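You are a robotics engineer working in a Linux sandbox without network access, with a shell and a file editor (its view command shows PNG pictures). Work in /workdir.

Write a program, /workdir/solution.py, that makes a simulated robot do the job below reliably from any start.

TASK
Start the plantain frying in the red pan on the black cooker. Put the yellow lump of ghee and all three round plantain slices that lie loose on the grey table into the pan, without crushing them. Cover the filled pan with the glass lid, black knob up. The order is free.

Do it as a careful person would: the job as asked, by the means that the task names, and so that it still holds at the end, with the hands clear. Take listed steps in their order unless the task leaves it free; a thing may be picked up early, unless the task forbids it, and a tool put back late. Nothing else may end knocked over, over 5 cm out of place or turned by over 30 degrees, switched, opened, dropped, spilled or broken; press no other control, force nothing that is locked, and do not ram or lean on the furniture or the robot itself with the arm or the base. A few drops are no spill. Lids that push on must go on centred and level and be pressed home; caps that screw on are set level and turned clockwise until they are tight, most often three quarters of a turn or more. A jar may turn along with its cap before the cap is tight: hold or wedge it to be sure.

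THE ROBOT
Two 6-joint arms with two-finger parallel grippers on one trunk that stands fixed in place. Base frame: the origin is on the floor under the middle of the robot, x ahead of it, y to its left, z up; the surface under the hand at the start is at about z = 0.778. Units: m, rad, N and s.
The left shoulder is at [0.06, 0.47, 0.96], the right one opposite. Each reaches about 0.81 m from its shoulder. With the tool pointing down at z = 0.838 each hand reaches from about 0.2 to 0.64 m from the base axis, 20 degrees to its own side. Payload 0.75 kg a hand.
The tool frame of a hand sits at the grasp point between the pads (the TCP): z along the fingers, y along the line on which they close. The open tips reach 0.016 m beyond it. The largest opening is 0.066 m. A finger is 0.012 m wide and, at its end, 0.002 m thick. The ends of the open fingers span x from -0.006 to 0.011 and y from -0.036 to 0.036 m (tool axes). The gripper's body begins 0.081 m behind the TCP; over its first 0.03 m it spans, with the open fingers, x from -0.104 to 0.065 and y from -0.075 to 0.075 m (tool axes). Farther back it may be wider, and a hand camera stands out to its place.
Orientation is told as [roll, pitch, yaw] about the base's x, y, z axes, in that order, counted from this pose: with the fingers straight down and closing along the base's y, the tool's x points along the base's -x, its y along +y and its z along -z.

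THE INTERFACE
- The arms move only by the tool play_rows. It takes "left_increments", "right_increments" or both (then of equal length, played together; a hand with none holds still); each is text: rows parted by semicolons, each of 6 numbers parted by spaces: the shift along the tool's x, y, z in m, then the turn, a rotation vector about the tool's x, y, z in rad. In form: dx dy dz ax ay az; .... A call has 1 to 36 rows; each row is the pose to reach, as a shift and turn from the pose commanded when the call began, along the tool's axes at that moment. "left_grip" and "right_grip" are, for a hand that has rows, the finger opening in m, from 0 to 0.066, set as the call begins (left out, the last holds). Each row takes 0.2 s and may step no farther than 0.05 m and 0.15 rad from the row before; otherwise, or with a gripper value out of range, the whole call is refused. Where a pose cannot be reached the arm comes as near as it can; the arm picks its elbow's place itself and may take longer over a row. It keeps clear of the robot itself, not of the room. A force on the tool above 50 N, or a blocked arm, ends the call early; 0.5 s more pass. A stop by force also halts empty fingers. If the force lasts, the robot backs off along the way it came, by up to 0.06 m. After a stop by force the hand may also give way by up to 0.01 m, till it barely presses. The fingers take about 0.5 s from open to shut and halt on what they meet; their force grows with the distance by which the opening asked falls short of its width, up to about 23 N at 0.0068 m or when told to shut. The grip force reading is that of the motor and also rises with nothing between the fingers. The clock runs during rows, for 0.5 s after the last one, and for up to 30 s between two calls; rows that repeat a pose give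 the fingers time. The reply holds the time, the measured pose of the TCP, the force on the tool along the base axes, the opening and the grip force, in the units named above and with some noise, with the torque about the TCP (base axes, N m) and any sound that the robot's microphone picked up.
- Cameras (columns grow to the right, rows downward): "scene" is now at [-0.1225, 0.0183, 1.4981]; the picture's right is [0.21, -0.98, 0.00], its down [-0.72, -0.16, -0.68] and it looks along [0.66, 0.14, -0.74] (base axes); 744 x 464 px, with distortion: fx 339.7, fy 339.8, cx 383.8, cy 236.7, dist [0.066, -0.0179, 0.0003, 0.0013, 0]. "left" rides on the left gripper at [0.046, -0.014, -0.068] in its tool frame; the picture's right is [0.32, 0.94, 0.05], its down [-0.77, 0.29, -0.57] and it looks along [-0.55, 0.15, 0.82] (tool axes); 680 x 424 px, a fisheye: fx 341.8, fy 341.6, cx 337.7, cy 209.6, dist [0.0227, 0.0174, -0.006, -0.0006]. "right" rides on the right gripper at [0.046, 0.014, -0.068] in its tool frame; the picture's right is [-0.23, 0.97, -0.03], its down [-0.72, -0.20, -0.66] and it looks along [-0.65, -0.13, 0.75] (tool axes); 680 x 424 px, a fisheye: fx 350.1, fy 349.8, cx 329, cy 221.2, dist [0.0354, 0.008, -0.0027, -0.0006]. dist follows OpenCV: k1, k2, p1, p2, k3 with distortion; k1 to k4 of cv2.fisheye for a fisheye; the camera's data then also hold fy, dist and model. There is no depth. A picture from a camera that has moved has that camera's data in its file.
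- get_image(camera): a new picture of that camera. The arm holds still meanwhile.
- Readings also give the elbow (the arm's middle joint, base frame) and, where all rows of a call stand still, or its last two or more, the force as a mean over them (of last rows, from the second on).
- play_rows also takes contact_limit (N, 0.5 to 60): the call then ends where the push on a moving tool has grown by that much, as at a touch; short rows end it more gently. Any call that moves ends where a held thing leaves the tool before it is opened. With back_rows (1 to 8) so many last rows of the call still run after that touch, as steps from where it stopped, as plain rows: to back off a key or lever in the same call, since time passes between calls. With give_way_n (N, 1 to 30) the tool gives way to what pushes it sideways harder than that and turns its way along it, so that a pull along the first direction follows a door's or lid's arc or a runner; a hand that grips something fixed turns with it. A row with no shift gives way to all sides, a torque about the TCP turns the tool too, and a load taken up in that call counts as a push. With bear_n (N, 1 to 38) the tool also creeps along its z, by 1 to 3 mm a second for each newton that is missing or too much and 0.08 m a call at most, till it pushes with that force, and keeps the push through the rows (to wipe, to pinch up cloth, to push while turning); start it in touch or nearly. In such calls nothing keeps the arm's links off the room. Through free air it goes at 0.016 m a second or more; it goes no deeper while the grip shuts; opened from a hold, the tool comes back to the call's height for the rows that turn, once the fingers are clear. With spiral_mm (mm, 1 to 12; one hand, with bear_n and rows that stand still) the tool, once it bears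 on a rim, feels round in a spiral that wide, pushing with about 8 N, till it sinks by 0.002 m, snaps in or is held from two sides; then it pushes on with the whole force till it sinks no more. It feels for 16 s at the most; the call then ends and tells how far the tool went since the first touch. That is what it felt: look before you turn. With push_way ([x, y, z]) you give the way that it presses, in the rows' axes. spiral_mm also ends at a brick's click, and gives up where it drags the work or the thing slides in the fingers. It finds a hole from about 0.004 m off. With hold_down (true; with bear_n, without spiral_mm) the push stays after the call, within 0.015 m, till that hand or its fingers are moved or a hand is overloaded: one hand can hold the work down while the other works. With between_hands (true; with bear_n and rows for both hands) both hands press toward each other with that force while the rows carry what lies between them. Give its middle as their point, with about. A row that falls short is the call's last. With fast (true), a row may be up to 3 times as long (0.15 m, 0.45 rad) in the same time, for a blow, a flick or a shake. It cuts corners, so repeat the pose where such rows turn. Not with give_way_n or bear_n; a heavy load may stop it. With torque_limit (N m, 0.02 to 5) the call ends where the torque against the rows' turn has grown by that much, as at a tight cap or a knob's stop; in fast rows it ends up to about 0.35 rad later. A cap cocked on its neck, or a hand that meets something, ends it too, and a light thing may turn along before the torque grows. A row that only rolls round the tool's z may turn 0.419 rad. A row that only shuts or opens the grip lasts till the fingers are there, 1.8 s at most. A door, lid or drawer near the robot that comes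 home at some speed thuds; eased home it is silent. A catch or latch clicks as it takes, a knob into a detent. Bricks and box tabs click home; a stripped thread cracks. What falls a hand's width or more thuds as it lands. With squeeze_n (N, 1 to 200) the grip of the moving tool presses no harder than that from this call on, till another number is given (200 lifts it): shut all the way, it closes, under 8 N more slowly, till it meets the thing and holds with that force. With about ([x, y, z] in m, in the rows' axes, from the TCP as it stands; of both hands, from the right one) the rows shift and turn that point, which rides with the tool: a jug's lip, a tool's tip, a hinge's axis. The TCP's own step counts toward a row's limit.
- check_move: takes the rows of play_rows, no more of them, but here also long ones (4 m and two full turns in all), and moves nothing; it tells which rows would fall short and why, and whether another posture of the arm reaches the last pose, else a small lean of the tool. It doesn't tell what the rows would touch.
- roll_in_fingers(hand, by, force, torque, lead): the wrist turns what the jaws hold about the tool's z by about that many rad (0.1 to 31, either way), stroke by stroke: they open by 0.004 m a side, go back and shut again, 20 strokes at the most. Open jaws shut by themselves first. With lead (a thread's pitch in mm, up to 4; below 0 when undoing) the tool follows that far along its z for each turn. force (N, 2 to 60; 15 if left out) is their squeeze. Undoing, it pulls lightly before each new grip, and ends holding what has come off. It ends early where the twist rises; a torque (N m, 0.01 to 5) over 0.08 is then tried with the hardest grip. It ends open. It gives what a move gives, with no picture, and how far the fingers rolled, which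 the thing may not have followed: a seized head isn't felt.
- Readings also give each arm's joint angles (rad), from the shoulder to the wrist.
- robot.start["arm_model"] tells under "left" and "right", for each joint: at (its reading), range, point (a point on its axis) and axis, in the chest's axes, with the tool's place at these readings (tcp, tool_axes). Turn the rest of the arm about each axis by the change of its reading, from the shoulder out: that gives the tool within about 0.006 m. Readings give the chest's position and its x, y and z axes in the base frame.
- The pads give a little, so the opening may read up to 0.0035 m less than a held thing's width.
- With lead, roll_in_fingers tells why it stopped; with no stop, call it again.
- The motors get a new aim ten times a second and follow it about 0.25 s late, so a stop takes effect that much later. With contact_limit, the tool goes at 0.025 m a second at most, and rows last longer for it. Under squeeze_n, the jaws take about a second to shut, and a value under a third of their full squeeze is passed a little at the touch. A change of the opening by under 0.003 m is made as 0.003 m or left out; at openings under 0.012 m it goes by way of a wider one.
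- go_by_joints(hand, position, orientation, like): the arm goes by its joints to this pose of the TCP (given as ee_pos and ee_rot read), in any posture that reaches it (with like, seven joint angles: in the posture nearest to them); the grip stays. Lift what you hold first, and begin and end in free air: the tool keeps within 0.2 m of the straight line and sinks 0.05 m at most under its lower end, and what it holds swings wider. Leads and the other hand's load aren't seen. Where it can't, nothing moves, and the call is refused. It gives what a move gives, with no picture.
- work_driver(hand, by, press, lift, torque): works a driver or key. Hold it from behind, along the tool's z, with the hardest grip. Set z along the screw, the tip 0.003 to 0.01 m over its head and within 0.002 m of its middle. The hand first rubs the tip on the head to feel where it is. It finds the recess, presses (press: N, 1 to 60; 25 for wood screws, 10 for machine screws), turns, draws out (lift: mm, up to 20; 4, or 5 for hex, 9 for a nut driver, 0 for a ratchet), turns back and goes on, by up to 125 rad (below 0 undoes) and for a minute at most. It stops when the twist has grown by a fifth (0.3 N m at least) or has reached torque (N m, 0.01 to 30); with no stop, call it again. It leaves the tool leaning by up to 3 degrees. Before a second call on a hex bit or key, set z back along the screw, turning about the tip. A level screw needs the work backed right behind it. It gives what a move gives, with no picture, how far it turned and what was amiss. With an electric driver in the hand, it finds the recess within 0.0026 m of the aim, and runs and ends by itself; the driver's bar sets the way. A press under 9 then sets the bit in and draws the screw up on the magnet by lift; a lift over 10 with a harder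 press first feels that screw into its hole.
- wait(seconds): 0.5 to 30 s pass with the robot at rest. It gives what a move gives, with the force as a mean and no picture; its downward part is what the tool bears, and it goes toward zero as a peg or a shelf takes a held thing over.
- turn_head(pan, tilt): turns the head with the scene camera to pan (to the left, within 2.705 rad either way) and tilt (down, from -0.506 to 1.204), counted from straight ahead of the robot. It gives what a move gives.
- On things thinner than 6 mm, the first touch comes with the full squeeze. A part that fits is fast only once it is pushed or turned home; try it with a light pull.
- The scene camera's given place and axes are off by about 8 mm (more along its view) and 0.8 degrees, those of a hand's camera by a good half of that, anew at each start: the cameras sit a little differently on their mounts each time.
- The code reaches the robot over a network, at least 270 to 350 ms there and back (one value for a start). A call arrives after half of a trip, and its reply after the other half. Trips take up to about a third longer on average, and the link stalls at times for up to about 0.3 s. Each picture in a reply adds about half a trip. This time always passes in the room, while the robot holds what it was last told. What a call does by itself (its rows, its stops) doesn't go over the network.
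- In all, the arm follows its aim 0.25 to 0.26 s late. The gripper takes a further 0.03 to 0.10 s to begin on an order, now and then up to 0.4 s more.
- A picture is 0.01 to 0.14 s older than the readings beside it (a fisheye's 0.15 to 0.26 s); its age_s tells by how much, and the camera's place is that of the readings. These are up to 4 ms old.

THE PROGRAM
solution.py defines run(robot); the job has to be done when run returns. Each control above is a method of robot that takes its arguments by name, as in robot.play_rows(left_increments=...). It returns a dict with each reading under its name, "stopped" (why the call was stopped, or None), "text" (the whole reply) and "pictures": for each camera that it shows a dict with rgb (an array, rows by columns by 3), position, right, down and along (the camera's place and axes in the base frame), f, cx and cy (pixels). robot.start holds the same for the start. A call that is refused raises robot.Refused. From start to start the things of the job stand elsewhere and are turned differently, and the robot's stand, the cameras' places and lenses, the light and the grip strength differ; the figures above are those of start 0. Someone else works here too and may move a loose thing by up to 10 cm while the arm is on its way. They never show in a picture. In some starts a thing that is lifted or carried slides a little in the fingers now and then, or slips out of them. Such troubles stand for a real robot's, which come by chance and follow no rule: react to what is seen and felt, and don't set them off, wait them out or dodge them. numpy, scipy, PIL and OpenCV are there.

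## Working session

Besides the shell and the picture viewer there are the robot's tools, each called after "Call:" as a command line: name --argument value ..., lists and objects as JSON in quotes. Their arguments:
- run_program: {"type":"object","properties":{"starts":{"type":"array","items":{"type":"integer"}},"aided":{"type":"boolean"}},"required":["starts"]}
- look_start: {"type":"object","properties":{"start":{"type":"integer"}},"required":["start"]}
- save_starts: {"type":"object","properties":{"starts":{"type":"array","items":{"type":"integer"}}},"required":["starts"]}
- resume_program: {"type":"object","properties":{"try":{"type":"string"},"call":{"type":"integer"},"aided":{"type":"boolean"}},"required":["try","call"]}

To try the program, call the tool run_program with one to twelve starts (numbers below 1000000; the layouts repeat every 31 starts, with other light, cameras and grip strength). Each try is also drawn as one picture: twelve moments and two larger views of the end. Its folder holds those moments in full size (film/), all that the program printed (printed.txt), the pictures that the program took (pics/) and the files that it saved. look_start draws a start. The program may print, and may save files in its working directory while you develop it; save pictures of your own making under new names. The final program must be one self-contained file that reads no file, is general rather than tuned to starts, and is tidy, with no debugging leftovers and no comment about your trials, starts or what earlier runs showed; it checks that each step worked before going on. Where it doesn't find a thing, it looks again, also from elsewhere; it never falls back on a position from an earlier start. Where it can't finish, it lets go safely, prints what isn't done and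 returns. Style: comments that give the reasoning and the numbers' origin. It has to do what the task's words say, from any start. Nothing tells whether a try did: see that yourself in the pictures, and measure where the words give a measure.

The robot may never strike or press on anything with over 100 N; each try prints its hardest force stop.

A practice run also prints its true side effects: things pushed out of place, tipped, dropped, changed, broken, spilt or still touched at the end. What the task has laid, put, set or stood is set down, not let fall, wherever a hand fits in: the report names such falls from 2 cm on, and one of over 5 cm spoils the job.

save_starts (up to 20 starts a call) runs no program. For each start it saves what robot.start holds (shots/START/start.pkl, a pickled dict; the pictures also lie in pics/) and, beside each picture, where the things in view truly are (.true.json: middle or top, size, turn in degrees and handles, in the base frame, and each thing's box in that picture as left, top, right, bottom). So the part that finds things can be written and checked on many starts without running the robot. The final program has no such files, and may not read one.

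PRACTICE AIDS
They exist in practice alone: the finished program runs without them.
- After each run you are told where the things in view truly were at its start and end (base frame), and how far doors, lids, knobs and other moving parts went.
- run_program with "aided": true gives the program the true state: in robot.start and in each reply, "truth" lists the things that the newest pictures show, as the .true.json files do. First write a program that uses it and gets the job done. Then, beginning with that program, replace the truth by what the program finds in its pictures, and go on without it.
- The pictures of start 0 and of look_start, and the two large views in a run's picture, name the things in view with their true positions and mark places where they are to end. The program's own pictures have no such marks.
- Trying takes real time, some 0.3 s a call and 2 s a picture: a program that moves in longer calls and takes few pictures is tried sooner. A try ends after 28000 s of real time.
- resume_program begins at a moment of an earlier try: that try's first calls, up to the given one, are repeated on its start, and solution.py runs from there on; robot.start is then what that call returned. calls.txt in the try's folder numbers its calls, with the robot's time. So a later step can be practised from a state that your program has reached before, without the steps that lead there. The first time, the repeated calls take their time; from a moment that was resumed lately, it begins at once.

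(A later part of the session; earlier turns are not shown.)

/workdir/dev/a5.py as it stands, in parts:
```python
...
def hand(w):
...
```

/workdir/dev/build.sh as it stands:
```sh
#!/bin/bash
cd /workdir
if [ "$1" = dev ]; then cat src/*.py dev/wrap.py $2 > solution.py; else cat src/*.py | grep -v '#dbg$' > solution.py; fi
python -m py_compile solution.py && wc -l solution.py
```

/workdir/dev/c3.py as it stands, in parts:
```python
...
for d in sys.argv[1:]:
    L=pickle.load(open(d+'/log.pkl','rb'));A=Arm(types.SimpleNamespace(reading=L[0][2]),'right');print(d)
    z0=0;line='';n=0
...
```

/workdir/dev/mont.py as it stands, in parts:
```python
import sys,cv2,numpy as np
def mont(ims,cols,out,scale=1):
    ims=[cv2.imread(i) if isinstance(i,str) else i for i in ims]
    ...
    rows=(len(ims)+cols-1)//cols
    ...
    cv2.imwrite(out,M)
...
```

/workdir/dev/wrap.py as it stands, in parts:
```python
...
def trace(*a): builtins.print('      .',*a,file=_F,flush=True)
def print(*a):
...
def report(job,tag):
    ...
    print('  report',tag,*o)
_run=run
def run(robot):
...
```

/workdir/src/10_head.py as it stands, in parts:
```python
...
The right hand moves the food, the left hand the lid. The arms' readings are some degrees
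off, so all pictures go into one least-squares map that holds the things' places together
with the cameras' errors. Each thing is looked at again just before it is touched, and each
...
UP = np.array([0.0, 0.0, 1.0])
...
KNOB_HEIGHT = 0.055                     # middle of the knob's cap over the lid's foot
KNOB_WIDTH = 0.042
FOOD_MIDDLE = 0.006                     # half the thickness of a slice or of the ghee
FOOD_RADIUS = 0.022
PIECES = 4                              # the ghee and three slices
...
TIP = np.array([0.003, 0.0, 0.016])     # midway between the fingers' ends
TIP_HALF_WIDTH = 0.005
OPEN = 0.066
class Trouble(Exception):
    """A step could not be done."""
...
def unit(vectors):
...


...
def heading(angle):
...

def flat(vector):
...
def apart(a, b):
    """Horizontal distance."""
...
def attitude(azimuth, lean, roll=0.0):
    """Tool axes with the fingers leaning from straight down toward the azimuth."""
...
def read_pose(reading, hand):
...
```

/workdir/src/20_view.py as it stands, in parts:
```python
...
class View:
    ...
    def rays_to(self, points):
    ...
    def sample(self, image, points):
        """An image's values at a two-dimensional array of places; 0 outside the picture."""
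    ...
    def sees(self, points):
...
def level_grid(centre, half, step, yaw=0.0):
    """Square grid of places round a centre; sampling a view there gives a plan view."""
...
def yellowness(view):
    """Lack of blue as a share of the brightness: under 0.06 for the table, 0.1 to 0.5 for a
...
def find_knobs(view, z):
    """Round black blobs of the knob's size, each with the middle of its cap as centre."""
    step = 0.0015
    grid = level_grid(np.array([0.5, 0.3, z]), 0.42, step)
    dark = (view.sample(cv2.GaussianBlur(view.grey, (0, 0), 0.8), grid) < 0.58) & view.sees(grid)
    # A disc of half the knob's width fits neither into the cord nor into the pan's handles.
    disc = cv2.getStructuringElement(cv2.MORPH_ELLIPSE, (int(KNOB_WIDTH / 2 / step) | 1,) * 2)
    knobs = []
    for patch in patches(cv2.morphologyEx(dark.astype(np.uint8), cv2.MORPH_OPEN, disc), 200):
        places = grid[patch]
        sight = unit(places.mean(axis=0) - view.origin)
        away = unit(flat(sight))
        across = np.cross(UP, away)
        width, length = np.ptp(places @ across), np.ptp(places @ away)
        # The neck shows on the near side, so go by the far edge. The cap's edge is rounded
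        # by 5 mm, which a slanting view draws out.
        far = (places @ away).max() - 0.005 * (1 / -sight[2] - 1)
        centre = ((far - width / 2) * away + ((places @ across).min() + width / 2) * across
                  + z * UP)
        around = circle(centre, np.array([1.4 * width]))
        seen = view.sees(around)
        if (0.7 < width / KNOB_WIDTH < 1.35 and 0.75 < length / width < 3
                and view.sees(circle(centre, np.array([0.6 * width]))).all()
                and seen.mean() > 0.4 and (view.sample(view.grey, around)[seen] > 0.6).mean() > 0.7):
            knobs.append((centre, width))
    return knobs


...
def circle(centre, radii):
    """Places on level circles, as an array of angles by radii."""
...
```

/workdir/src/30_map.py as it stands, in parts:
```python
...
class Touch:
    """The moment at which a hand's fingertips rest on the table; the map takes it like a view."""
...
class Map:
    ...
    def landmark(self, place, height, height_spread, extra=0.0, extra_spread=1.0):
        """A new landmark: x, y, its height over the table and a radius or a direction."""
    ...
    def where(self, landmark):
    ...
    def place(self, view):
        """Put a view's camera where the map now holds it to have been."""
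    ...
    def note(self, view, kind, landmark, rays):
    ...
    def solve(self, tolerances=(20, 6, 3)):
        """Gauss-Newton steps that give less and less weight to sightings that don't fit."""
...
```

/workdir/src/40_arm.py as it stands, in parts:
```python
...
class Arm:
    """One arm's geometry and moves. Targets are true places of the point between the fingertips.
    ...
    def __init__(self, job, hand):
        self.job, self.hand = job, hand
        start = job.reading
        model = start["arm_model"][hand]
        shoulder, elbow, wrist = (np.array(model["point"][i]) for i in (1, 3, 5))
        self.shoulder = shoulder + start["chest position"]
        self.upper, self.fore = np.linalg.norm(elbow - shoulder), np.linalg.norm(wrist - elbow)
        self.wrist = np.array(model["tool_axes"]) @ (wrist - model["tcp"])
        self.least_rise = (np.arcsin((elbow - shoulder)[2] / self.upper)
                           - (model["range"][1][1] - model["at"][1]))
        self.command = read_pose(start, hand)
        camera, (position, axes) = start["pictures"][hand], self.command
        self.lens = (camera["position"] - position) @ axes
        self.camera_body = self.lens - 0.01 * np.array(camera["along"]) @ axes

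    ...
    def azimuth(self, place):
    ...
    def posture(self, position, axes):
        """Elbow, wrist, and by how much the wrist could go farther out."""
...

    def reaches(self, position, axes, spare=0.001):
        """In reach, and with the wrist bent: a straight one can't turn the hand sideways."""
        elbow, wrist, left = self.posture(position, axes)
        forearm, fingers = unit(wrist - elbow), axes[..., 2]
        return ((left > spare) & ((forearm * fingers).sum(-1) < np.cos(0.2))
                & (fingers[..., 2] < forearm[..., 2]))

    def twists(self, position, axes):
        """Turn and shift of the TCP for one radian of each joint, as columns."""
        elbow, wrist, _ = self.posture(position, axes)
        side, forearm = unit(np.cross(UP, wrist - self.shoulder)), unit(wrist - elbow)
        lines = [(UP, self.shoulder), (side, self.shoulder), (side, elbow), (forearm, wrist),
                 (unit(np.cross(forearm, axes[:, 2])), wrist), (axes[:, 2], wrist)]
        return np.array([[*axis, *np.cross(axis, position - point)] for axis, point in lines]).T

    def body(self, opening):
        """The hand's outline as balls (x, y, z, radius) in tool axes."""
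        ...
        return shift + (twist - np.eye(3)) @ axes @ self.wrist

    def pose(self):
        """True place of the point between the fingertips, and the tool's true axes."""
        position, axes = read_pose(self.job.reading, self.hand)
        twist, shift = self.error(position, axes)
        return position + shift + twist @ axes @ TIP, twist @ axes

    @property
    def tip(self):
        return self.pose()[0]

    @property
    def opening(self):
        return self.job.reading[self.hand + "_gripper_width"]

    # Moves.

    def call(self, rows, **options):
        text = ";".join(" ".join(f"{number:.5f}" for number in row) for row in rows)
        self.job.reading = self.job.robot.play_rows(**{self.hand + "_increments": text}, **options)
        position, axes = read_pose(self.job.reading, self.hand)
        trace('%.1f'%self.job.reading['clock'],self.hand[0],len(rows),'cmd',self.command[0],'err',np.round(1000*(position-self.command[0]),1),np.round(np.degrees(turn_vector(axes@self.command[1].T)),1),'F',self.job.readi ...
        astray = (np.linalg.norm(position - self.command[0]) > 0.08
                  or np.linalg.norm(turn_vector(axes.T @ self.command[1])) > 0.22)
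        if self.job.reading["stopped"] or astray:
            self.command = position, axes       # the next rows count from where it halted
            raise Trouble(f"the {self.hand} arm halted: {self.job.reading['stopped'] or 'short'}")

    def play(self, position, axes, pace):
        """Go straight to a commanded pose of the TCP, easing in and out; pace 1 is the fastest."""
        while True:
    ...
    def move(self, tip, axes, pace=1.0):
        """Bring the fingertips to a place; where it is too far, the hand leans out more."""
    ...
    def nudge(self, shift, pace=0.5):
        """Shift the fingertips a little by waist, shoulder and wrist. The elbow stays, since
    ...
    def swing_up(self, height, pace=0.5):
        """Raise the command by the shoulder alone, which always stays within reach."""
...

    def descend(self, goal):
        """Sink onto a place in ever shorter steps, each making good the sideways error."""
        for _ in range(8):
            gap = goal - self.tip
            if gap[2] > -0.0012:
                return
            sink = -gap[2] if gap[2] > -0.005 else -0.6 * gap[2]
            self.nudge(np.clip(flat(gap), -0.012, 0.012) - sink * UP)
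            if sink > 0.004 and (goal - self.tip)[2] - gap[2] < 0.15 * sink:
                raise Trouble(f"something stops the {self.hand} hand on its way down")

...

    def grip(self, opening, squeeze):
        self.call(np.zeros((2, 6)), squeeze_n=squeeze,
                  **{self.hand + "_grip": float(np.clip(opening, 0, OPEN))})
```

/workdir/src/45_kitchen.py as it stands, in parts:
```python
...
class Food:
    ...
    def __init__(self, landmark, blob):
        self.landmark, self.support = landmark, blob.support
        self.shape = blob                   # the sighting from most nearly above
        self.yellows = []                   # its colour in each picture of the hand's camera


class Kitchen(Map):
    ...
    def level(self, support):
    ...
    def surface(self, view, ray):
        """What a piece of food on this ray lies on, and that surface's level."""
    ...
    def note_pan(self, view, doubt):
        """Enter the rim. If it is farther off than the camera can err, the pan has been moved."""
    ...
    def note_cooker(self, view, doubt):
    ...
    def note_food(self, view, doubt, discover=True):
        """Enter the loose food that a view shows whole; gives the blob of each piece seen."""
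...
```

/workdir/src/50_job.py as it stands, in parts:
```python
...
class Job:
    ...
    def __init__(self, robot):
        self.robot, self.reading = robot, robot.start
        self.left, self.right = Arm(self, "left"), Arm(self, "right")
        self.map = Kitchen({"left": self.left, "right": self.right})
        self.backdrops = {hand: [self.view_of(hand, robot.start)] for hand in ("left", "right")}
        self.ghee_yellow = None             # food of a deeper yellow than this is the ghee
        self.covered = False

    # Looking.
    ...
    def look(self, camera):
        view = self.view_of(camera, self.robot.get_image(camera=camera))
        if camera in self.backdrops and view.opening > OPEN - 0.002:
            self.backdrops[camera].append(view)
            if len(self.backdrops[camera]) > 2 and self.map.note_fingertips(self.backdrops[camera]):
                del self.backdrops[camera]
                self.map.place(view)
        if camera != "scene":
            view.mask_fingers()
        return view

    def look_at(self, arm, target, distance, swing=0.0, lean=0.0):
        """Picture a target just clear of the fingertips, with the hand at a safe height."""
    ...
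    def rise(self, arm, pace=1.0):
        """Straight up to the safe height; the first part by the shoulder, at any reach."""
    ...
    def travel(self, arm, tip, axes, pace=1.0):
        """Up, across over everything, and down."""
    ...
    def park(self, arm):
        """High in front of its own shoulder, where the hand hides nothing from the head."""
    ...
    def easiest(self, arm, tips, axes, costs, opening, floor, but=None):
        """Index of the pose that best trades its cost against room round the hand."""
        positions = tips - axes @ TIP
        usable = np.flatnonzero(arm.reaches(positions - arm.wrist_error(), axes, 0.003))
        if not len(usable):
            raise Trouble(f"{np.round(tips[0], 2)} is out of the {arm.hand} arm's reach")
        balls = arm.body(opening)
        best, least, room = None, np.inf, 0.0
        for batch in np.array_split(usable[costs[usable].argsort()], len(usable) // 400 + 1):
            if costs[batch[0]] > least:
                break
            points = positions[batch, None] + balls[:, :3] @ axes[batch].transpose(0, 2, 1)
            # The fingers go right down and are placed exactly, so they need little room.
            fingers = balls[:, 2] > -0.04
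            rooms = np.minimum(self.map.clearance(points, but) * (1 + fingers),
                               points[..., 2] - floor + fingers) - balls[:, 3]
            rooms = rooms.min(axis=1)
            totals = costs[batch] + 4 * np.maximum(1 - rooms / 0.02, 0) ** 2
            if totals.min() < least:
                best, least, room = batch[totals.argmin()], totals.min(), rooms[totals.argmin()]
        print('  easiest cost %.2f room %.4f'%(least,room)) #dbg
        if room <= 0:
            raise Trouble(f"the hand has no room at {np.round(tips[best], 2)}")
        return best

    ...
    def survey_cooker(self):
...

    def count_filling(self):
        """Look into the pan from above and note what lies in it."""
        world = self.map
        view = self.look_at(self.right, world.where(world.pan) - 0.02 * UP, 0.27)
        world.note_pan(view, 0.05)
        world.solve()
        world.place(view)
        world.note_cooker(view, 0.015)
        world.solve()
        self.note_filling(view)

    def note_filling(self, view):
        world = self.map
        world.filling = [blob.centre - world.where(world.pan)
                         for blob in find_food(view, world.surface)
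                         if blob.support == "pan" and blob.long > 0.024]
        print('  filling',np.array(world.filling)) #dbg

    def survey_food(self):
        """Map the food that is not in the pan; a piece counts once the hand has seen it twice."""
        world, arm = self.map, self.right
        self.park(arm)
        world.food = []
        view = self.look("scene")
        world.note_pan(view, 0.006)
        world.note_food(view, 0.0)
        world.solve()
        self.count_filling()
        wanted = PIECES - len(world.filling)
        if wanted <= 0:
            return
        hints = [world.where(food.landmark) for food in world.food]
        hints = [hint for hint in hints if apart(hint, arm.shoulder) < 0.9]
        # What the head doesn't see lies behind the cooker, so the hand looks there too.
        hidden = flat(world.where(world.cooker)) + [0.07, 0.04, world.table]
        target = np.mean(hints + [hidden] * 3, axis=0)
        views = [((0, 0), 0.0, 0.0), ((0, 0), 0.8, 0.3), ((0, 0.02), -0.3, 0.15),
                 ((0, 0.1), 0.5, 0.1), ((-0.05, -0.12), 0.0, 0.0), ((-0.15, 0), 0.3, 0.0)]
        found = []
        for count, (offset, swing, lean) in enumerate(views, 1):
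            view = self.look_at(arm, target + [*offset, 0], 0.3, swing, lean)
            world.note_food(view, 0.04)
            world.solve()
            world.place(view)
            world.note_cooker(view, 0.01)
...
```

```bash
cd /workdir && python - <<'E'
p='/workdir/src/40_arm.py';s=open(p).read()
s=s.replace('''        self.command = read_pose(start, hand)
''','''        self.command = read_pose(start, hand)
        self.frictions = []                     # the bearing after each move of a sinking shoulder
''')
a=s.index('    def reaches(');b=s.index('    def twists(')
s=s[:a]+'''    def reaches(self, position, axes, spare=0.001):
        """In reach, and with the wrist bent down: a straight one can't turn the hand sideways."""
        elbow, wrist, left = self.posture(position, axes)
        under = unit(np.cross(np.cross(UP, wrist - self.shoulder), wrist - elbow))
        return (left > spare) & ((under * axes[..., 2]).sum(-1) > 0.2)

    def bend(self, position, axes):
        """The elbow's angle. Under about 1 rad, the hand bobs by millimetres at every order."""
        length = np.linalg.norm(position + axes @ self.wrist - self.shoulder, axis=-1)
        return 2 * np.arccos(np.minimum(length / (self.upper + self.fore), 1))

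'''+s[b:]
s=s.replace('''    # Moves.
''','''    @property
    def bearing(self):
        """The moment in N m that holds the shoulder up besides its motor: friction and touch.
        Unlike the force reading itself, it is free of the elbow's friction."""
        position, axes = read_pose(self.job.reading, self.hand)
        lever = position + axes @ self.wrist - self.shoulder
        return np.cross(lever, self.job.reading[self.hand + "_force"]) @ unit(np.cross(lever, UP))

    def touches(self):
        """Friction at rest is a quarter more than in motion; 0.9 N m is three times the noise."""
        return self.bearing > 1.25 * np.percentile(self.frictions or [2.5], 75) + 0.9

    # Moves.
''')
s=s.replace('''        self.job.reading = self.job.robot.play_rows(''','''        before = self.job.reading[self.hand + "_joint angles"][1]
        self.job.reading = self.job.robot.play_rows(''')
s=s.replace('''            raise Trouble(f"the {self.hand} arm halted: {self.job.reading['stopped'] or 'short'}")
''','''            raise Trouble(f"the {self.hand} arm halted: {self.job.reading['stopped'] or 'short'}")
        if self.job.reading[self.hand + "_joint angles"][1] > before + 0.012:
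            self.frictions.append(self.bearing)
''')
s=s.replace("'F',self.job.reading[self.hand+'_force'],'w'","'b %.1f'%self.bearing,'w'")
a=s.index('    def descend(');b=s.index('    def grip(')
s=s[:a]+'''    def descend(self, goal, beyond=0.0):
        """Sink onto a place in ever shorter steps, each making good the sideways error, and on
        by up to beyond. Ends at a touch, and tells whether there was one."""
        for _ in range(25):
            gap = goal - self.tip
            if gap[2] > beyond - 0.0015:
                return False
            # The arm gives about 1 mm for each newton, so a last step of 3 mm touches lightly.
            sideways = np.clip(flat(gap), -0.012, 0.012) * (gap[2] < -0.003)
            self.nudge(sideways + min(0.6 * gap[2], -0.003) * UP)
            if self.touches():
                return True
        raise Trouble(f"the {self.hand} hand doesn't come down")

'''+s[b:]
s=s.replace("self.call(np.zeros((2, 6)), squeeze_n","self.call(np.zeros((1, 6)), squeeze_n")
open(p,'w').write(s)

p='/workdir/src/45_kitchen.py';s=open(p).read()
s=s.rstrip('\n')+'''

    def note_filling(self, view):
        """Count the pieces in the pan as discs that fit into its yellow; foam is too fine."""
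        rim, step = self.where(self.pan), 0.001
        grid = level_grid(flat(rim) + (self.level("pan") + FOOD_MIDDLE) * UP, 0.11, step)
        yellow = view.sample(yellowness(view), grid) > 0.085
        yellow &= np.linalg.norm((grid - rim)[..., :2], axis=2) < 0.105
        self.filling = []
        while True:
            depth = ndimage.distance_transform_edt(yellow) * step
            if depth.max() < 0.4 * FOOD_RADIUS:
                print('  filling',np.array(self.filling)[...,:2].round(3).tolist()) #dbg
                return
            middle = grid.reshape(-1, 3)[depth.argmax()]
            self.filling.append(middle - rim)
            yellow &= np.linalg.norm(grid - middle, axis=2) > 1.2 * FOOD_RADIUS

    def note_knob(self, view, guess, doubt):
        """Enter the lid's knob; if it is farther off than the camera can err, it has been moved."""
        knobs = find_knobs(view, self.table + KNOB_HEIGHT)
        print('  knobs',view.camera,[(k-guess).round(4) for k in knobs]) #dbg
        knob = min(knobs, key=lambda knob: apart(knob, guess), default=None)
        if knob is None or apart(knob, guess) > 0.2:
            return False
        if self.knob is None or apart(knob, self.where(self.knob)) > doubt:
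            self.knob = self.landmark(knob, KNOB_HEIGHT, 0.003)
        self.note(view, "point", self.knob, view.rays_to(knob))
        self.solve()
        return True


'''
open(p,'w').write(s)
p='/workdir/src/20_view.py';s=open(p).read()
s=s.replace("knobs.append((centre, width))","knobs.append(centre)").replace('"""Round black blobs of the knob\'s size, each with the middle of its cap as centre."""','"""The middles of round black blobs of the knob\'s size that have light all round them."""')
open(p,'w').write(s)

p='/workdir/src/50_job.py';s=open(p).read()
s=s.replace('''        self.covered = False
''','''        self.held = None                    # the food in the right hand
        self.ghee_laid = self.covered = False
''')
s=s.replace('''        balls = arm.body(opening)
''','''        costs = costs + 1.2 * np.maximum(1.05 - arm.bend(positions, axes), 0)
        balls = arm.body(opening)
''')
a=s.index('    def count_filling(')
s=s[:a]+'''    def look_into_pan(self):
        world = self.map
        self.right.grip(OPEN, 200)
        view = self.look_at(self.right, world.where(world.pan) - 0.02 * UP, 0.27)
        world.note_pan(view, 0.05)
        world.solve()
        world.place(view)
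        world.note_cooker(view, 0.015)
        world.solve()
        world.note_filling(view)

    def survey_food(self):
        """Map the food that is not in the pan; a piece counts once the hand has seen it twice."""
        world, arm = self.map, self.right
        self.park(arm)
        world.food = []
        view = self.look("scene")
        world.note_pan(view, 0.006)
        world.note_food(view, 0.0)
        world.solve()
        self.look_into_pan()
        wanted = PIECES - len(world.filling)
        # What the head doesn't see lies behind the cooker or the pan, so the hand looks there.
        corner = flat(world.where(world.cooker)) + world.table * UP
        places = [corner + [x, y, 0] for x, y in ((0.07, 0.02), (0.07, 0.16), (-0.1, -0.03))]
        tried, found = [], []
        while len(found) < wanted and places:
            target = places.pop(0)
            for swing, lean in ((0.0, 0.0), (0.8, 0.3)):
                view = self.look_at(arm, target, 0.3, swing, lean)
                world.note_food(view, 0.04)
                world.solve()
                world.place(view)
                world.note_cooker(view, 0.01)
                world.solve()
            near = [food for food in world.food
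                    if apart(world.where(food.landmark), arm.shoulder) < 0.9]
            found = [food for food in near if len(food.yellows) > 1]
            for food in [food for food in near if food not in found + tried][:len(tried) < 4]:
                tried.append(food)
                places.insert(0, world.where(food.landmark))
        world.food = sorted(found, key=lambda food: apart(world.where(food.landmark), corner))[:wanted]
        if len(world.food) == PIECES:
            self.ghee_yellow = np.mean(sorted(np.median(food.yellows) for food in world.food)[-2:])
        report(self,'survey') #dbg

    # The food.

    def is_ghee(self, food):
        return np.median(food.yellows) > self.ghee_yellow

    def plan_grasp(self, food):
        """Tool axes, the fingertips' offset from the point under the food, and by how much
        they stay short of its middle."""
        arm, centre = self.right, self.map.where(food.landmark)
        floor = self.map.level(food.support)
        swing, lean, roll, short, aside = (grid.ravel() for grid in np.meshgrid(
            np.arange(-0.9, 1.3, 0.06), np.arange(0.0, 0.92, 0.035), np.arange(-2, 3) * 0.07,
            np.arange(0.0, 0.021, 0.004), (-0.005, 0.0, 0.005)))
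        axes = attitude(arm.azimuth(centre) + swing, lean, roll)
        across = unit(axes[:, :, 1] * [1, 1, 0])
        widths = np.ptp(across @ food.shape.outline[::3].T, axis=1)
        # The lower corner of the lower finger is to rest on the surface. Leaning fingers
        # cross the food's middle height behind their tips, so these go that much ahead.
        height = TIP_HALF_WIDTH * abs(axes[:, 2, 0]) + OPEN / 2 * abs(axes[:, 2, 1])
        ahead = 0.008 * np.sin(lean) - short
        offsets = (ahead[:, None] * np.cross(across, UP) + aside[:, None] * across
                   + height[:, None] * UP)
        spare = (OPEN - widths) / 2 - abs(aside)
        costs = (lean + 0.7 * abs(swing) + 0.5 * abs(roll) + 8 * abs(axes[:, 2, 1])
                 + short / 0.008 + abs(aside) / 0.015 + 3 * np.maximum(1 - spare / 0.011, 0) ** 2)
        best = self.easiest(arm, flat(centre) + floor * UP + offsets, axes, costs, OPEN, floor, food)
        print('  plan swing %.2f lean %.2f roll %.2f short %.3f aside %.3f width %.3f'%(swing[best],lean[best],roll[best],short[best],aside[best],widths[best])) #dbg
        return axes[best], offsets[best], short[best]

    def sees_held(self):
        """Whether the hand's camera sees yellow where the food sits in the hand."""
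        view = self.look("right")
        position, axes = view.true_tool
        spots = position + (self.held.seat + level_grid(np.zeros(3), 0.012, 0.003)) @ axes.T
        seen = view.sees(spots)
        share = (view.sample(yellowness(view), spots)[seen] > 0.085).sum() / max(seen.sum(), 1)
        print('  holds: share %.2f opening %.4f'%(share,self.right.opening)) #dbg
        return share > 0.3

    def grasp(self, food, axes, offset):
        world, arm = self.map, self.right

        def goal():
            return flat(world.where(food.landmark)) + world.level(food.support) * UP + offset

        arm.grip(OPEN, 200)
        self.travel(arm, goal() - self.BACK * axes[:, 2], axes)
        view = self.look("right")
        blob = world.note_food(view, 0.0, discover=False).get(food)
        if blob is None:
            raise Trouble("a piece of food is no longer where it was")
        world.solve()
        report(self,'hover') #dbg
        # Measured square to the line of sight, the piece's thickness doesn't add to its width.
        sight, rays = world.where(food.landmark) - view.origin, blob.outline - view.origin
        width = np.ptp(rays @ axes[:, 1] / (rays @ sight)) * (sight @ sight)
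        print('  width %.4f ghee %s'%(width,self.is_ghee(food))) #dbg

        arm.move(goal() + self.OVER * UP, axes, 0.5)
        if food.support == "cooker":            # nothing may press on the cooker's keys
            arm.descend(goal() + 0.004 * UP)
        elif arm.descend(goal(), 0.015):
            print('  touch at',arm.tip-goal(),'b %.1f'%arm.bearing) #dbg
            if (arm.tip - goal())[2] > 0.014:
                raise Trouble("something stops the hand above the food")
            world.note(Touch("right", self.reading), "touch", None, None)
            world.solve()
        self.look('right') #dbg
        # It takes a firmer grip to slide the tips over the table than the food may get, so the
        # opening stops them. The ghee yields even to 1 N and is only nipped by 5 mm; a slice
        # is firm enough to be held by force.
        if self.is_ghee(food):
            arm.grip(width - 0.005, 6.0)
        else:
            arm.grip(width + 0.001, 6.0)
            arm.grip(width - 0.010, 1.8)
        tip, food.grasp = arm.pose()
        food.seat = TIP + (world.where(food.landmark) - tip) @ food.grasp * [1, 0, 1]
        print('  gripped',arm.tip-goal(),'opening',arm.opening,'seat',food.seat); self.look('right') #dbg
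        arm.swing_up(0.045, 0.15)               # slowly, till the tips are off the table

    def pick(self, food):
        world, arm = self.map, self.right
        axes, offset, short = self.plan_grasp(food)
        self.grasp(food, axes, offset)
        arm.swing_up(0.03)
        self.held = food
        world.food.remove(food)
        if not self.sees_held():
            self.held = None
            raise Trouble("the fingers missed a piece of food")

    def plan_laying(self):
        """A free spot in the pan where the hand can keep the piece nearly level."""
        world, arm = self.map, self.right
        middle = flat(world.where(world.pan)) + world.level("pan") * UP
        spots = np.concatenate([circle(middle, [0.022, 0.044])[::10].reshape(-1, 3), [middle]])
        index, swing, lean = (grid.ravel() for grid in np.meshgrid(
            np.arange(len(spots)), np.arange(-0.6, 0.7, 0.2), np.arange(0.0, 0.92, 0.05)))
        axes, spots = attitude(arm.azimuth(middle) + swing, lean), spots[index]
        tilt = np.arccos(np.minimum((axes @ self.held.grasp[2])[:, 2], 1))
        # Its lower edge stays 4 mm over the floor, so that it is never pressed on it.
        tips = spots + (FOOD_MIDDLE + 0.004 + FOOD_RADIUS * np.sin(tilt))[:, None] * UP
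        tips += axes @ (TIP - self.held.seat)
        tips[:, 2] = np.maximum(tips[:, 2], middle[2] + 0.006)
        # Spots on the near side are used first: later the hand would have to pass over them.
        costs = (2 * tilt + 0.5 * abs(swing) + 6 * (spots - middle) @ heading(arm.azimuth(middle))
                 - 20 * np.linalg.norm(spots - middle, axis=1))
        for offset in world.filling:
            gaps = np.linalg.norm((spots - middle - offset)[:, :2], axis=1)
            costs += 30 * np.maximum(1 - gaps / (2 * FOOD_RADIUS + 0.016), 0) ** 2
        best = self.easiest(arm, tips, axes, costs, arm.opening + 0.016, middle[2])
        print('  lay at',spots[best]-middle,'swing %.2f lean %.2f tilt %.2f'%(swing[best],lean[best],tilt[best])) #dbg
        return tips[best], axes[best], spots[best] + FOOD_MIDDLE * UP - world.where(world.pan)

    def lay(self):
        world, arm = self.map, self.right
        self.rise(arm, 0.6)
        pan = None
        while pan != world.pan:                 # once more if the pan was moved meanwhile
            pan = world.pan
            tip, axes, spot = self.plan_laying()
            arm.move(flat(tip) + (world.safe_height - 0.02) * UP, axes, 0.6)
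            world.note_pan(self.look("scene"), 0.006)
            world.solve()
        if not self.sees_held():
            self.held = None
            raise Trouble("a piece of food slipped out of the fingers")
        arm.move(tip + self.OVER * UP, axes, 0.6)
        arm.descend(tip)
        print('  release at',arm.tip-tip,'b %.1f'%arm.bearing); self.look('right') #dbg
        arm.grip(arm.opening + 0.016, 200)
        self.rise(arm)
        if self.sees_held():
            raise Trouble("a piece of food sticks to the fingers")
        world.filling.append(spot)
        self.ghee_laid |= self.is_ghee(self.held)
        self.held = None

    def fill_pan(self):
        world = self.map

        def order(food):
            # The hand's camera passes low over the places of nearer pieces, so those go first.
            # The ghee goes last: as it melts, foam and steam hide what is in the pan.
            return self.is_ghee(food), apart(world.where(food.landmark), self.right.shoulder)

        for _ in range(6):
            try:
                if self.held:
                    self.lay()
                self.survey_food()
                if not world.food:
                    return
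                while world.food:
                    self.pick(min(world.food, key=order))
                    self.lay()
                self.look_into_pan()
                if len(world.filling) >= PIECES:
                    return
            except Trouble as trouble:
                print(f"Looking again: {trouble}.")

    # The lid.

    def survey_lid(self):
        world, arm = self.map, self.left
        scene = self.look("scene")
        world.note_pan(scene, 0.006)
        view = self.look_at(arm, world.where(world.pan), 0.27)      # ties this arm to the pan
        world.note_pan(view, 0.05)
        world.solve()
        z = world.table + KNOB_HEIGHT
        hints = sorted(find_knobs(scene, z), key=lambda knob: apart(knob, arm.shoulder))
        hints = [hint for hint in hints if apart(hint, arm.shoulder) < 0.75]
        world.knob = None
        for hint in hints + [np.array([0.45, y, z]) for y in (0.3, 0.5)]:
            if world.note_knob(self.look_at(arm, hint, 0.25), hint, 0.0):
                world.note_knob(scene, world.where(world.knob), 0.05)
                return
        raise Trouble("the lid was not found")

    def plan_lid(self):
        """Tool axes at the knob and over the pan; both have one lean, to keep the lid level."""
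        world, arm = self.map, self.left
        knob, seat = world.where(world.knob), world.where(world.pan) + KNOB_HEIGHT * UP
        leans = np.arange(0.0, 0.75, 0.03)
        over = attitude(arm.azimuth(seat), leans)
        best = self.easiest(arm, seat + over @ TIP, over, leans, KNOB_WIDTH, world.table)
        swings = np.arange(-1.6, 1.7, 0.1)
        axes = attitude(arm.azimuth(knob) + swings, leans[best])
        # The wrist keeps to the table's side of the knob, away from the wall on the left.
        outside = np.maximum((knob + axes @ arm.wrist)[:, 1] - max(knob[1], arm.shoulder[1]), 0)
        costs = abs(swings) + 30 * outside + 9 * ~arm.reaches(knob, attitude(
            arm.azimuth(knob) + swings, leans[best] + 0.15))
        i = self.easiest(arm, knob + axes @ TIP, axes, costs, OPEN, world.table)
        print('  lid lean %.2f swing %.2f'%(leans[best],swings[i])) #dbg
        return axes[i], over[best]

    def cover(self):
        world, arm = self.map, self.left
        self.survey_lid()
        report(self,'lid') #dbg
        axes, over = self.plan_lid()
        knob = world.knob
        self.travel(arm, world.where(knob) - self.BACK * axes[:, 2], axes)
        if not world.note_knob(self.look("left"), world.where(knob), 0.02) or world.knob != knob:
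            raise Trouble("the lid is no longer where it was")
        report(self,'lid hover') #dbg
        goal = world.where(knob) + axes @ (TIP - [0.002, 0, 0.003])
        arm.move(goal + self.OVER * UP, axes, 0.5)
        if arm.descend(goal) and (arm.tip - goal)[2] > 0.008:
            raise Trouble("something stops the hand above the knob")
        print('  at knob',arm.tip-goal);self.look('left') #dbg
        arm.grip(0.0, 200)
        tip, grasp = arm.pose()
        seat = (world.where(knob) - tip) @ grasp * [1, 0, 1]
        print('  gripped knob',arm.tip-goal,arm.opening,seat);self.look('left') #dbg
        if not 0.7 < arm.opening / KNOB_WIDTH < 1.3:
            raise Trouble("the fingers missed the knob")
        high = (world.safe_height + KNOB_HEIGHT - 0.02) * UP
        arm.move(flat(tip) + high, axes, 0.5)
        self.look('left') #dbg
        arm.move(flat(world.where(world.pan)) + high, over, 0.5)
        self.look('left');self.look('scene') #dbg
        goal = world.where(world.pan) + KNOB_HEIGHT * UP - over @ seat
        arm.move(goal + 0.06 * UP, over, 0.5)
        print('  lid tilt',arm.pose()[1]@grasp[2],'gap',arm.tip-goal);self.look('left');self.look('scene');lidtruth() #dbg
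        arm.descend(goal + 0.01 * UP)
        print('  lid tilt',arm.pose()[1]@grasp[2],'gap',arm.tip-goal);self.look('left');self.look('scene');lidtruth() #dbg
        arm.descend(goal, 0.025)
        print('  lid tilt',arm.pose()[1]@grasp[2],'gap',arm.tip-goal);self.look('left');self.look('scene');lidtruth() #dbg
        arm.grip(OPEN, 200)
        arm.move(arm.tip + 0.1 * UP, over, 0.5)
        self.park(arm)
        self.look('scene');lidtruth() #dbg

    def do(self):
        self.survey_cooker()
        self.fill_pan()
        self.park(self.right)
        self.cover()


def run(robot):
    Job(robot).do()
'''
s=s.replace("self.ghee_yellow = None             # food of a deeper yellow than this is the ghee","self.ghee_yellow = 0.55             # deeper yellow is ghee; set anew once all are seen")
open(p,'w').write(s)
p='/workdir/src/45_kitchen.py';s=open(p).read()
s=s.replace('''        self.yellows = []                   # its colour in each picture of the hand's camera
''','''        self.yellows = []                   # its colour in each picture of the hand's camera
        self.grasp = self.seat = None       # the tool's axes as it was taken; its place in them
''')
open(p,'w').write(s)
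p='/workdir/dev/wrap.py';s=open(p).read()
s=s.replace("_run=run","""def lidtruth():
    if 'glass pan lid' in _T:
        l,p=_T['glass pan lid'],_T['red kadai pan'];print('  lidtruth',np.array(l['centre'])-p['centre'],'tilt',l['tilt'],'foot',round(l['foot_top_z'][0]-p['foot_top_z'][0],4))
_run=run""")
open(p,'w').write(s)
E
dev/build.sh dev
cat > dev/tr.sh <<'E'
#!/bin/bash
# brief trace
for d in "$@"; do echo "== $d"; grep -v '^      \.' $d/trace.txt | grep -v '\[pic\|food shift\|  rim \|new food\|^tips' | sed 's/  */ /g' | cut -c1-200; done
E
chmod +x dev/tr.sh
```

```text
1370 solution.py
```

Call:
run_program --starts '[0,2,3]' --aided true

```text
start 0: the program ran to its end; ended at 402 s after 253 calls; force stops 0; side effects: none; picture: runs/012_start0/film.png
truly, at the start (base frame, m): ghee lump middle [0.621, -0.208, 0.786]; red kadai pan middle [0.397, 0.009, 0.883], turned -179.0 degrees; plantain slice middle [0.618, -0.288, 0.783]; plantain slice middle [0.593, -0.358, 0.784]; plantain slice middle [0.676, -0.249, 0.783]; glass pan lid middle [0.409, 0.426, 0.808], turned -154.0 degrees; lock key middle [0.298, -0.19, 0.837], slid to -0.0 (shut 0.0, open 0.001); timer key middle [0.323, -0.192, 0.837], slid to -0.0 (shut 0.0, open 0.001); down key middle [0.346, -0.193, 0.837], slid to -0.0 (shut 0.0, open 0.001); induction cooker middle [0.405, -0.039, 0.808], turned -2.0 degrees; up key middle [0.46, -0.198, 0.837], slid to -0.0 (shut 0.0, open 0.001); menu key middle [0.484, -0.199, 0.837], slid to -0.0 (shut 0.0, open 0.001)
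truly, at the end (base frame, m): ghee lump middle [0.31, -0.342, 0.785]; red kadai pan middle [0.399, 0.006, 0.883], turned -180.0 degrees; glass pan lid middle [0.398, 0.003, 0.933], turned 120.0 degrees; induction cooker cord middle [0.433, 0.419, 0.804]; socket switch middle [0.42, 0.776, 0.968], turned to 8.0 degrees (shut -8.0, open 8.0); induction cooker plug middle [0.494, 0.771, 0.968], turned -2.0 degrees; timer key middle [0.323, -0.192, 0.837], slid to -0.0 (shut 0.0, open 0.001); down key middle [0.346, -0.193, 0.837], slid to -0.0 (shut 0.0, open 0.001); lock key middle [0.298, -0.19, 0.837], slid to -0.0 (shut 0.0, open 0.001)
truly, parts that move: lock key slides from 0 (shut) to 1 (open) mm: -0 at the start, -0 to -0 on the way, -0 at the end; timer key slides from 0 (shut) to 1 (open) mm: -0 at the start, -0 to -0 on the way, -0 at the end; down key slides from 0 (shut) to 1 (open) mm: -0 at the start, -0 to -0 on the way, -0 at the end; up key slides from 0 (shut) to 1 (open) mm: -0 at the start, -0 to -0 on the way, -0 at the end; menu key slides from 0 (shut) to 1 (open) mm: -0 at the start, -0 to -0 on the way, -0 at the end; power key slides from 0 (shut) to 1 (open) mm: -0 at the start, -0 to -0 on the way, -0 at the end; socket switch turns from -8 (shut) to 8 (open) degrees: 8 at the start, 8 to 8 on the way, 8 at the end; kitchen scale tare button slides from 0 (shut) to 2 (open) mm: -0 at the start, -0 to -0 on the way, -0 at the end
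Looking again: the fingers missed a piece of food.
Looking again: a piece of food slipped out of the fingers.

start 2: the program ran to its end; ended at 499 s after 301 calls; force stops 0; side effects: ghee is still touched; picture: runs/012_start2/film.png
truly, at the start (base frame, m): ghee lump middle [0.621, -0.127, 0.795]; red kadai pan middle [0.383, 0.035, 0.892], turned -33.0 degrees; plantain slice middle [0.625, -0.207, 0.792]; plantain slice middle [0.606, -0.279, 0.793]; plantain slice middle [0.68, -0.162, 0.792]; glass pan lid middle [0.342, 0.489, 0.817], turned 108.0 degrees; lock key middle [0.297, -0.139, 0.846], slid to -0.0 (shut 0.0, open 0.001); timer key middle [0.322, -0.138, 0.846], slid to -0.0 (shut 0.0, open 0.001); down key middle [0.345, -0.137, 0.846], slid to -0.0 (shut 0.0, open 0.001); up key middle [0.459, -0.131, 0.846], slid to -0.0 (shut 0.0, open 0.001); induction cooker middle [0.39, 0.021, 0.817], turned 3.0 degrees; menu key middle [0.483, -0.13, 0.846], slid to -0.0 (shut 0.0, open 0.001); power key middle [0.509, -0.129, 0.846], slid to -0.0 (shut 0.0, open 0.001)
truly, at the end (base frame, m): ghee lump middle [0.308, -0.41, 1.173]; red kadai pan middle [0.383, 0.034, 0.892], turned -34.0 degrees; glass pan lid middle [0.381, 0.031, 0.942], turned 39.0 degrees; induction cooker cord middle [0.367, 0.478, 0.812]
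truly, parts that move: lock key slides from 0 (shut) to 1 (open) mm: -0 at the start, -0 to -0 on the way, -0 at the end; timer key slides from 0 (shut) to 1 (open) mm: -0 at the start, -0 to -0 on the way, -0 at the end; down key slides from 0 (shut) to 1 (open) mm: -0 at the start, -0 to -0 on the way, -0 at the end; up key slides from 0 (shut) to 1 (open) mm: -0 at the start, -0 to -0 on the way, -0 at the end; menu key slides from 0 (shut) to 1 (open) mm: -0 at the start, -0 to -0 on the way, -0 at the end; power key slides from 0 (shut) to 1 (open) mm: -0 at the start, -0 to -0 on the way, -0 at the end; socket switch turns from -8 (shut) to 8 (open) degrees: 8 at the start, 8 to 8 on the way, 8 at the end; kitchen scale tare button slides from 0 (shut) to 2 (open) mm: -0 at the start, -0 to -0 on the way, -0 at the end
Looking again: the right arm halted: stopped in row 3 (right hand): the held thing left the tool; the commanded pose is now the measured one.
Looking again: the fingers missed a piece of food.
Looking again: the fingers missed a piece of food.
Looking again: the fingers missed a piece of food.

start 3: the program ran to its end; ended at 298 s after 203 calls; force stops 0; side effects: none; picture: runs/012_start3/film.png
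truly, at the start (base frame, m): ghee lump middle [0.671, -0.109, 0.784]; red kadai pan middle [0.456, 0.024, 0.881], turned -179.0 degrees; plantain slice middle [0.662, -0.189, 0.78]; plantain slice middle [0.632, -0.257, 0.782]; plantain slice middle [0.723, -0.154, 0.781]; glass pan lid middle [0.51, 0.547, 0.806], turned 55.0 degrees; lock key middle [0.35, -0.069, 0.835], slid to -0.0 (shut 0.0, open 0.001); timer key middle [0.374, -0.072, 0.835], slid to -0.0 (shut 0.0, open 0.001); down key middle [0.397, -0.075, 0.835], slid to -0.0 (shut 0.0, open 0.001); induction cooker middle [0.467, 0.074, 0.805], turned -6.0 degrees
truly, at the end (base frame, m): red kadai pan middle [0.456, 0.024, 0.881], turned -179.0 degrees; glass pan lid middle [0.46, 0.033, 0.931], turned -42.0 degrees
truly, parts that move: lock key slides from 0 (shut) to 1 (open) mm: -0 at the start, -0 to -0 on the way, -0 at the end; timer key slides from 0 (shut) to 1 (open) mm: -0 at the start, -0 to -0 on the way, -0 at the end; down key slides from 0 (shut) to 1 (open) mm: -0 at the start, -0 to -0 on the way, -0 at the end; up key slides from 0 (shut) to 1 (open) mm: -0 at the start, -0 to -0 on the way, -0 at the end; power key slides from 0 (shut) to 1 (open) mm: -0 at the start, -0 to -0 on the way, -0 at the end; menu key slides from 0 (shut) to 1 (open) mm: -0 at the start, -0 to -0 on the way, -0 at the end; kitchen scale tare button slides from 0 (shut) to 2 (open) mm: -0 at the start, -0 to -0 on the way, -0 at the end; socket switch turns from -8 (shut) to 8 (open) degrees: 8 at the start, 8 to 8 on the way, 8 at the end
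```

```bash
cd /workdir
dev/tr.sh runs/012_start0 runs/012_start2 | grep -v 'report\|easiest\|lay at\|knobs\|filling'
```

```text
== runs/012_start0
 plan swing -0.00 lean 0.14 roll 0.00 short 0.000 aside 0.000 width 0.039
 width 0.0384 ghee False
 touch at [0.0022 0.0002 0.0087] b 4.5
 gripped [ 0.0067 -0.0045 -0.0003] opening 0.046 seat [0.0089 0. 0.0088]
 holds: share 0.00 opening 0.0288
Looking again: the fingers missed a piece of food.
 plan swing -0.00 lean 0.11 roll 0.00 short 0.000 aside 0.000 width 0.038
 width 0.0374 ghee False
 touch at [ 0.0001 -0.0003 -0.0003] b 5.1
 gripped [ 0.0043 -0.0067 0.0002] opening 0.0354 seat [0.0062 0. 0.0095]
 holds: share 0.89 opening 0.0316
 holds: share 0.89 opening 0.0320
 release at [-0.0013 -0.0006 -0.0019] b 1.8
 holds: share 0.00 opening 0.0480
 plan swing -0.00 lean 0.32 roll 0.00 short 0.000 aside 0.000 width 0.039
 width 0.0403 ghee False
 touch at [0.0015 0.0004 0.0004] b 5.9
 gripped [ 0.0043 -0.004 0.0002] opening 0.033 seat [0.007 0. 0.0107]
 holds: share 0.89 opening 0.0329
 holds: share 0.86 opening 0.0328
 release at [-0.0001 -0.0006 -0.0027] b 2.0
 holds: share 0.00 opening 0.0490
 plan swing -0.00 lean 0.56 roll 0.00 short 0.000 aside 0.000 width 0.035
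 width 0.0363 ghee False
 touch at [0.0028 0.0013 0.0009] b 4.8
 gripped [ 0.0062 -0.0052 -0. ] opening 0.0474 seat [0.0084 0. 0.0088]
 holds: share 0.86 opening 0.0285
 holds: share 0.84 opening 0.0284
 release at [-0.0009 -0.0016 -0.0016] b 3.0
 holds: share 0.00 opening 0.0444
 plan swing -0.06 lean 0.14 roll 0.00 short 0.000 aside 0.000 width 0.050
 width 0.0502 ghee True
 touch at [-0.0008 -0.0001 -0.0001] b 5.1
 gripped [ 0.0013 -0.0026 -0.0006] opening 0.06 seat [0.0036 0. 0.0094]
 holds: share 0.41 opening 0.0440
 holds: share 0.15 opening 0.0440
Looking again: a piece of food slipped out of the fingers.
 lid lean 0.42 swing 0.70
 at knob [0.0005 0.0002 0.0009]
 gripped knob [0.0005 0.0004 0.0008] 0.0411 [ 0.0003 0. -0.0126]
 lid tilt [0.0248 0.0067 0.9997] gap [-0.0008 0.0024 0.0457]
 lidtruth [-0.002 -0.002 0.093] tilt 1 foot 0.104
 lid tilt [ 0.0544 -0.0322 0.998 ] gap [-0.0006 -0.001 0.0097]
 lidtruth [-0.002 -0.004 0.058] tilt 3 foot 0.063
 lid tilt [ 0.0643 -0.0445 0.9969] gap [ 0.0012 -0. 0.0019]
 lidtruth [-0.002 -0.002 0.05 ] tilt 2 foot 0.06
 lidtruth [-0.001 -0.003 0.05 ] tilt 2 foot 0.06
== runs/012_start2
 plan swing -0.00 lean 0.32 roll 0.00 short 0.000 aside 0.000 width 0.040
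 width 0.0405 ghee False
 touch at [0.0012 0.0012 0.0008] b 5.5
 gripped [ 0.0046 -0.0039 -0.0002] opening 0.0425 seat [0.0068 0. 0.0099]
 holds: share 0.99 opening 0.0328
 holds: share 1.00 opening 0.0328
 release at [-0.0006 -0.0008 0.0006] b 2.3
 holds: share 0.00 opening 0.0488
 plan swing 0.24 lean 0.56 roll 0.00 short 0.000 aside 0.000 width 0.040
 width 0.0413 ghee False
 touch at [0.0029 0.0015 0.0003] b 5.3
 gripped [0.0029 0.0037 0.0002] opening 0.0439 seat [0.0094 0. 0.0095]
 holds: share 0.98 opening 0.0340
 holds: share 0.96 opening 0.0340
 release at [0.0003 0.0017 0.0001] b 2.7
 holds: share 0.01 opening 0.0500
 plan swing -0.00 lean 0.56 roll 0.00 short 0.000 aside 0.000 width 0.037
 width 0.0369 ghee False
 touch at [0.0006 0.0009 0.0006] b 6.6
 gripped [ 0.0025 -0. 0.0003] opening 0.0393 seat [0.0069 0. 0.0101]
Looking again: the right arm halted: stopped in row 3 (right hand): the held thing left the tool; the commanded pose is now the measured one.
 plan swing -0.00 lean 0.00 roll 0.00 short 0.000 aside 0.000 width 0.037
 width 0.0359 ghee False
 touch at [ 0.0001 -0.0006 -0.0009] b 6.4
 gripped [-0.0006 0.0005 0.0002] opening 0.0621 seat [0.0028 0. 0.0103]
 holds: share 0.00 opening 0.0241
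Looking again: the fingers missed a piece of food.
 plan swing -0.00 lean 0.00 roll 0.00 short 0.000 aside 0.000 width 0.037
 width 0.0360 ghee False
 touch at [-0.0013 0.0001 0.0004] b 3.9
 gripped [-0.0009 0.001 0.0003] opening 0.0394 seat [0.0024 0. 0.011 ]
 holds: share 0.99 opening 0.0304
 holds: share 1.00 opening 0.0304
 release at [-0.0006 0.0007 0.0006] b 2.6
 holds: share 0.05 opening 0.0466
 plan swing 0.84 lean 0.77 roll 0.00 short 0.000 aside 0.000 width 0.042
 width 0.0432 ghee True
 touch at [ 0. 0.001 -0.0003] b 5.7
 gripped [ 0.0006 0.0022 -0.0002] opening 0.0389 seat [0.0065 0. 0.0083]
 holds: share 0.00 opening 0.0381
Looking again: the fingers missed a piece of food.
 plan swing 0.84 lean 0.77 roll 0.00 short 0.000 aside 0.000 width 0.037
 width 0.0400 ghee True
 touch at [-0.0008 0.001 -0.0005] b 4.2
 gripped [ 0.0006 0.0018 -0. ] opening 0.0359 seat [0.0064 0. 0.0087]
 holds: share 0.02 opening 0.0350
Looking again: the fingers missed a piece of food.
 lid lean 0.30 swing 0.20
 at knob [ 0.0001 0.0003 -0.0012]
 gripped knob [-0.0007 0.0001 -0.0019] 0.041 [-0.0013 0. -0.0148]
 lid tilt [-0.0039 0.0493 0.9988] gap [-0.0002 0.0015 0.0485]
 lidtruth [-0.001 -0.003 0.1 ] tilt 4 foot 0.103
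 lid tilt [ 0.0378 -0.0107 0.9992] gap [-0.0009 0.0011 0.0089]
 lidtruth [-0.002 -0.003 0.06 ] tilt 1 foot 0.071
 lid tilt [ 0.0472 -0.02 0.9987] gap [-0.0006 -0.0003 -0.0011]
 lidtruth [-0.002 -0.003 0.051] tilt 1 foot 0.062
 lidtruth [-0.002 -0.003 0.05 ] tilt 2 foot 0.06
```

```bash
cd /workdir && cat > dev/pics.py <<'E'
import sys,pickle,re
sys.path.insert(0,'/workdir/dev')
from mont import mont
# usage: pics.py cols scale crop(0/1) run:pic,pic,a-b ...
cols,scale,crop=int(sys.argv[1]),float(sys.argv[2]),int(sys.argv[3]);ims=[]
import cv2
for a in sys.argv[4:]:
    d,l=a.split(':');P=[r['pictures'] for n,k,r in pickle.load(open('/workdir/runs/'+d.replace('_','_start')+'/log.pkl','rb')) if n=='get_image']
    for t in l.split(','):
        t=list(map(int,t.split('-')))
        for i in range(t[0],t[-1]+1):
            c,p=list(P[i-1].items())[0];im=p['rgb'][...,::-1].copy()
            if crop: im=(im[110:370,220:560] if c=='scene' else im[0:260,170:510]).copy()
            cv2.putText(im,'%s:%d'%(d,i),(3,14),0,.5,(0,255,0),1);ims.append(im)
mont(ims,cols,'/workdir/dev/m1.png',scale)
E
grep -A12 'ghee True' runs/012_start[023]/trace.txt | grep pic | cut -c1-60; grep -h -A14 'ghee True' runs/012_start2/trace.txt | head -18 | sed 's/  */ /g'| cut -c1-200
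```

```text
runs/012_start0/trace.txt-  [pic 45 call 169 right]
runs/012_start0/trace.txt-  [pic 46 call 171 right]
runs/012_start2/trace.txt-  [pic 54 call 212 right]
runs/012_start2/trace.txt-  [pic 55 call 214 right]
runs/012_start2/trace.txt-  [pic 62 call 245 right]
runs/012_start2/trace.txt-  [pic 63 call 247 right]
runs/012_start3/trace.txt-  [pic 35 call 136 right]
runs/012_start3/trace.txt-  [pic 36 call 138 right]
 width 0.0432 ghee True
 . 349.0 r 3 cmd [ 0.6175 -0.1236 0.8381] err [ -2.4 -3.3 -10.1] [-0.8 1.1 -0. ] b 2.3 w 0.066 0.1 q [0.38, 1.026, 0.0, 0.834, 0.731, 0.998, -1.358] None
 . 350.3 r 2 cmd [ 0.62 -0.1204 0.8203] err [-2.1 -3.9 -7.4] [-0.7 1. -0.1] b 3.1 w 0.066 0.1 q [0.382, 1.054, 0.0, 0.838, 0.757, 0.956, -1.403] None
 . 351.4 r 1 cmd [ 0.6194 -0.1197 0.8116] err [-1. -4.2 -6.7] [-0.6 0.7 -0.3] b 3.3 w 0.066 0.1 q [0.384, 1.068, 0.0, 0.838, 0.764, 0.944, -1.415] None
 . 352.4 r 1 cmd [ 0.6182 -0.1192 0.8078] err [-1.1 -4.4 -8.2] [-0.7 0.6 -0.1] b 2.9 w 0.066 0.1 q [0.384, 1.077, 0.0, 0.838, 0.766, 0.942, -1.422] None
 . 353.5 r 1 cmd [ 0.6182 -0.1193 0.8048] err [-1.7 -3.8 -6.8] [-0.6 0.7 0.2] b 2.7 w 0.066 0.1 q [0.384, 1.08, 0.0, 0.838, 0.77, 0.942, -1.429] None
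 . 354.6 r 1 cmd [ 0.6182 -0.1193 0.8018] err [-1.6 -3.7 -3.9] [-0.5 0.7 0.1] b 3.9 w 0.066 0.0 q [0.384, 1.08, 0.0, 0.838, 0.773, 0.942, -1.429] None
 . 355.7 r 1 cmd [ 0.6182 -0.1193 0.7988] err [-1.1 -3.2 -0.7] [-0.3 0.6 -0. ] b 5.7 w 0.066 0.0 q [0.384, 1.082, 0.0, 0.838, 0.778, 0.937, -1.435] None
 touch at [ 0. 0.001 -0.0003] b 5.7
 [pic 54 call 212 right]
 . 359.6 r 1 cmd [ 0.6182 -0.1193 0.7988] err [-0.6 -2.3 -1.1] [ 0.1 0.6 -0.2] b 4.7 w 0.0389 1.3 q [0.386, 1.084, 0.0, 0.836, 0.785, 0.935, -1.433] None
 gripped [ 0.0006 0.0022 -0.0002] opening 0.0389 seat [0.0065 0. 0.0083]
 [pic 55 call 214 right]
 . 363.2 r 11 cmd [ 0.627 -0.1157 0.8434] err [ -7.9 -5.7 -40.1] [-1.6 3.6 -0.1] b -4.6 w 0.0381 0.0 q [0.386, 1.075, 0.0, 0.834, 0.777, 0.934, -1.431] None
 . 364.7 r 3 cmd [ 0.6312 -0.1139 0.8731] err [ -6.3 -4.1 -39.9] [-1.7 3.3 -0.1] b -4.8 w 0.0381 0.0 q [0.387, 1.028, 0.0, 0.834, 0.775, 0.93, -1.433] None
--
 width 0.0400 ghee True
 . 401.9 r 3 cmd [ 0.618 -0.1231 0.838 ] err [-3.1 -3.7 -9.9] [-0.6 0.9 -0.2] b 2.6 w 0.066 0.1 q [0.38, 1.021, 0.0, 0.846, 0.738, 0.99, -1.365] None
```

```bash
cd /workdir && python dev/pics.py 5 1.0 1 012_2:53-56,60-64,68 012_0:44-47,49 012_3:34-37,40
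```

```text
(no output)
```

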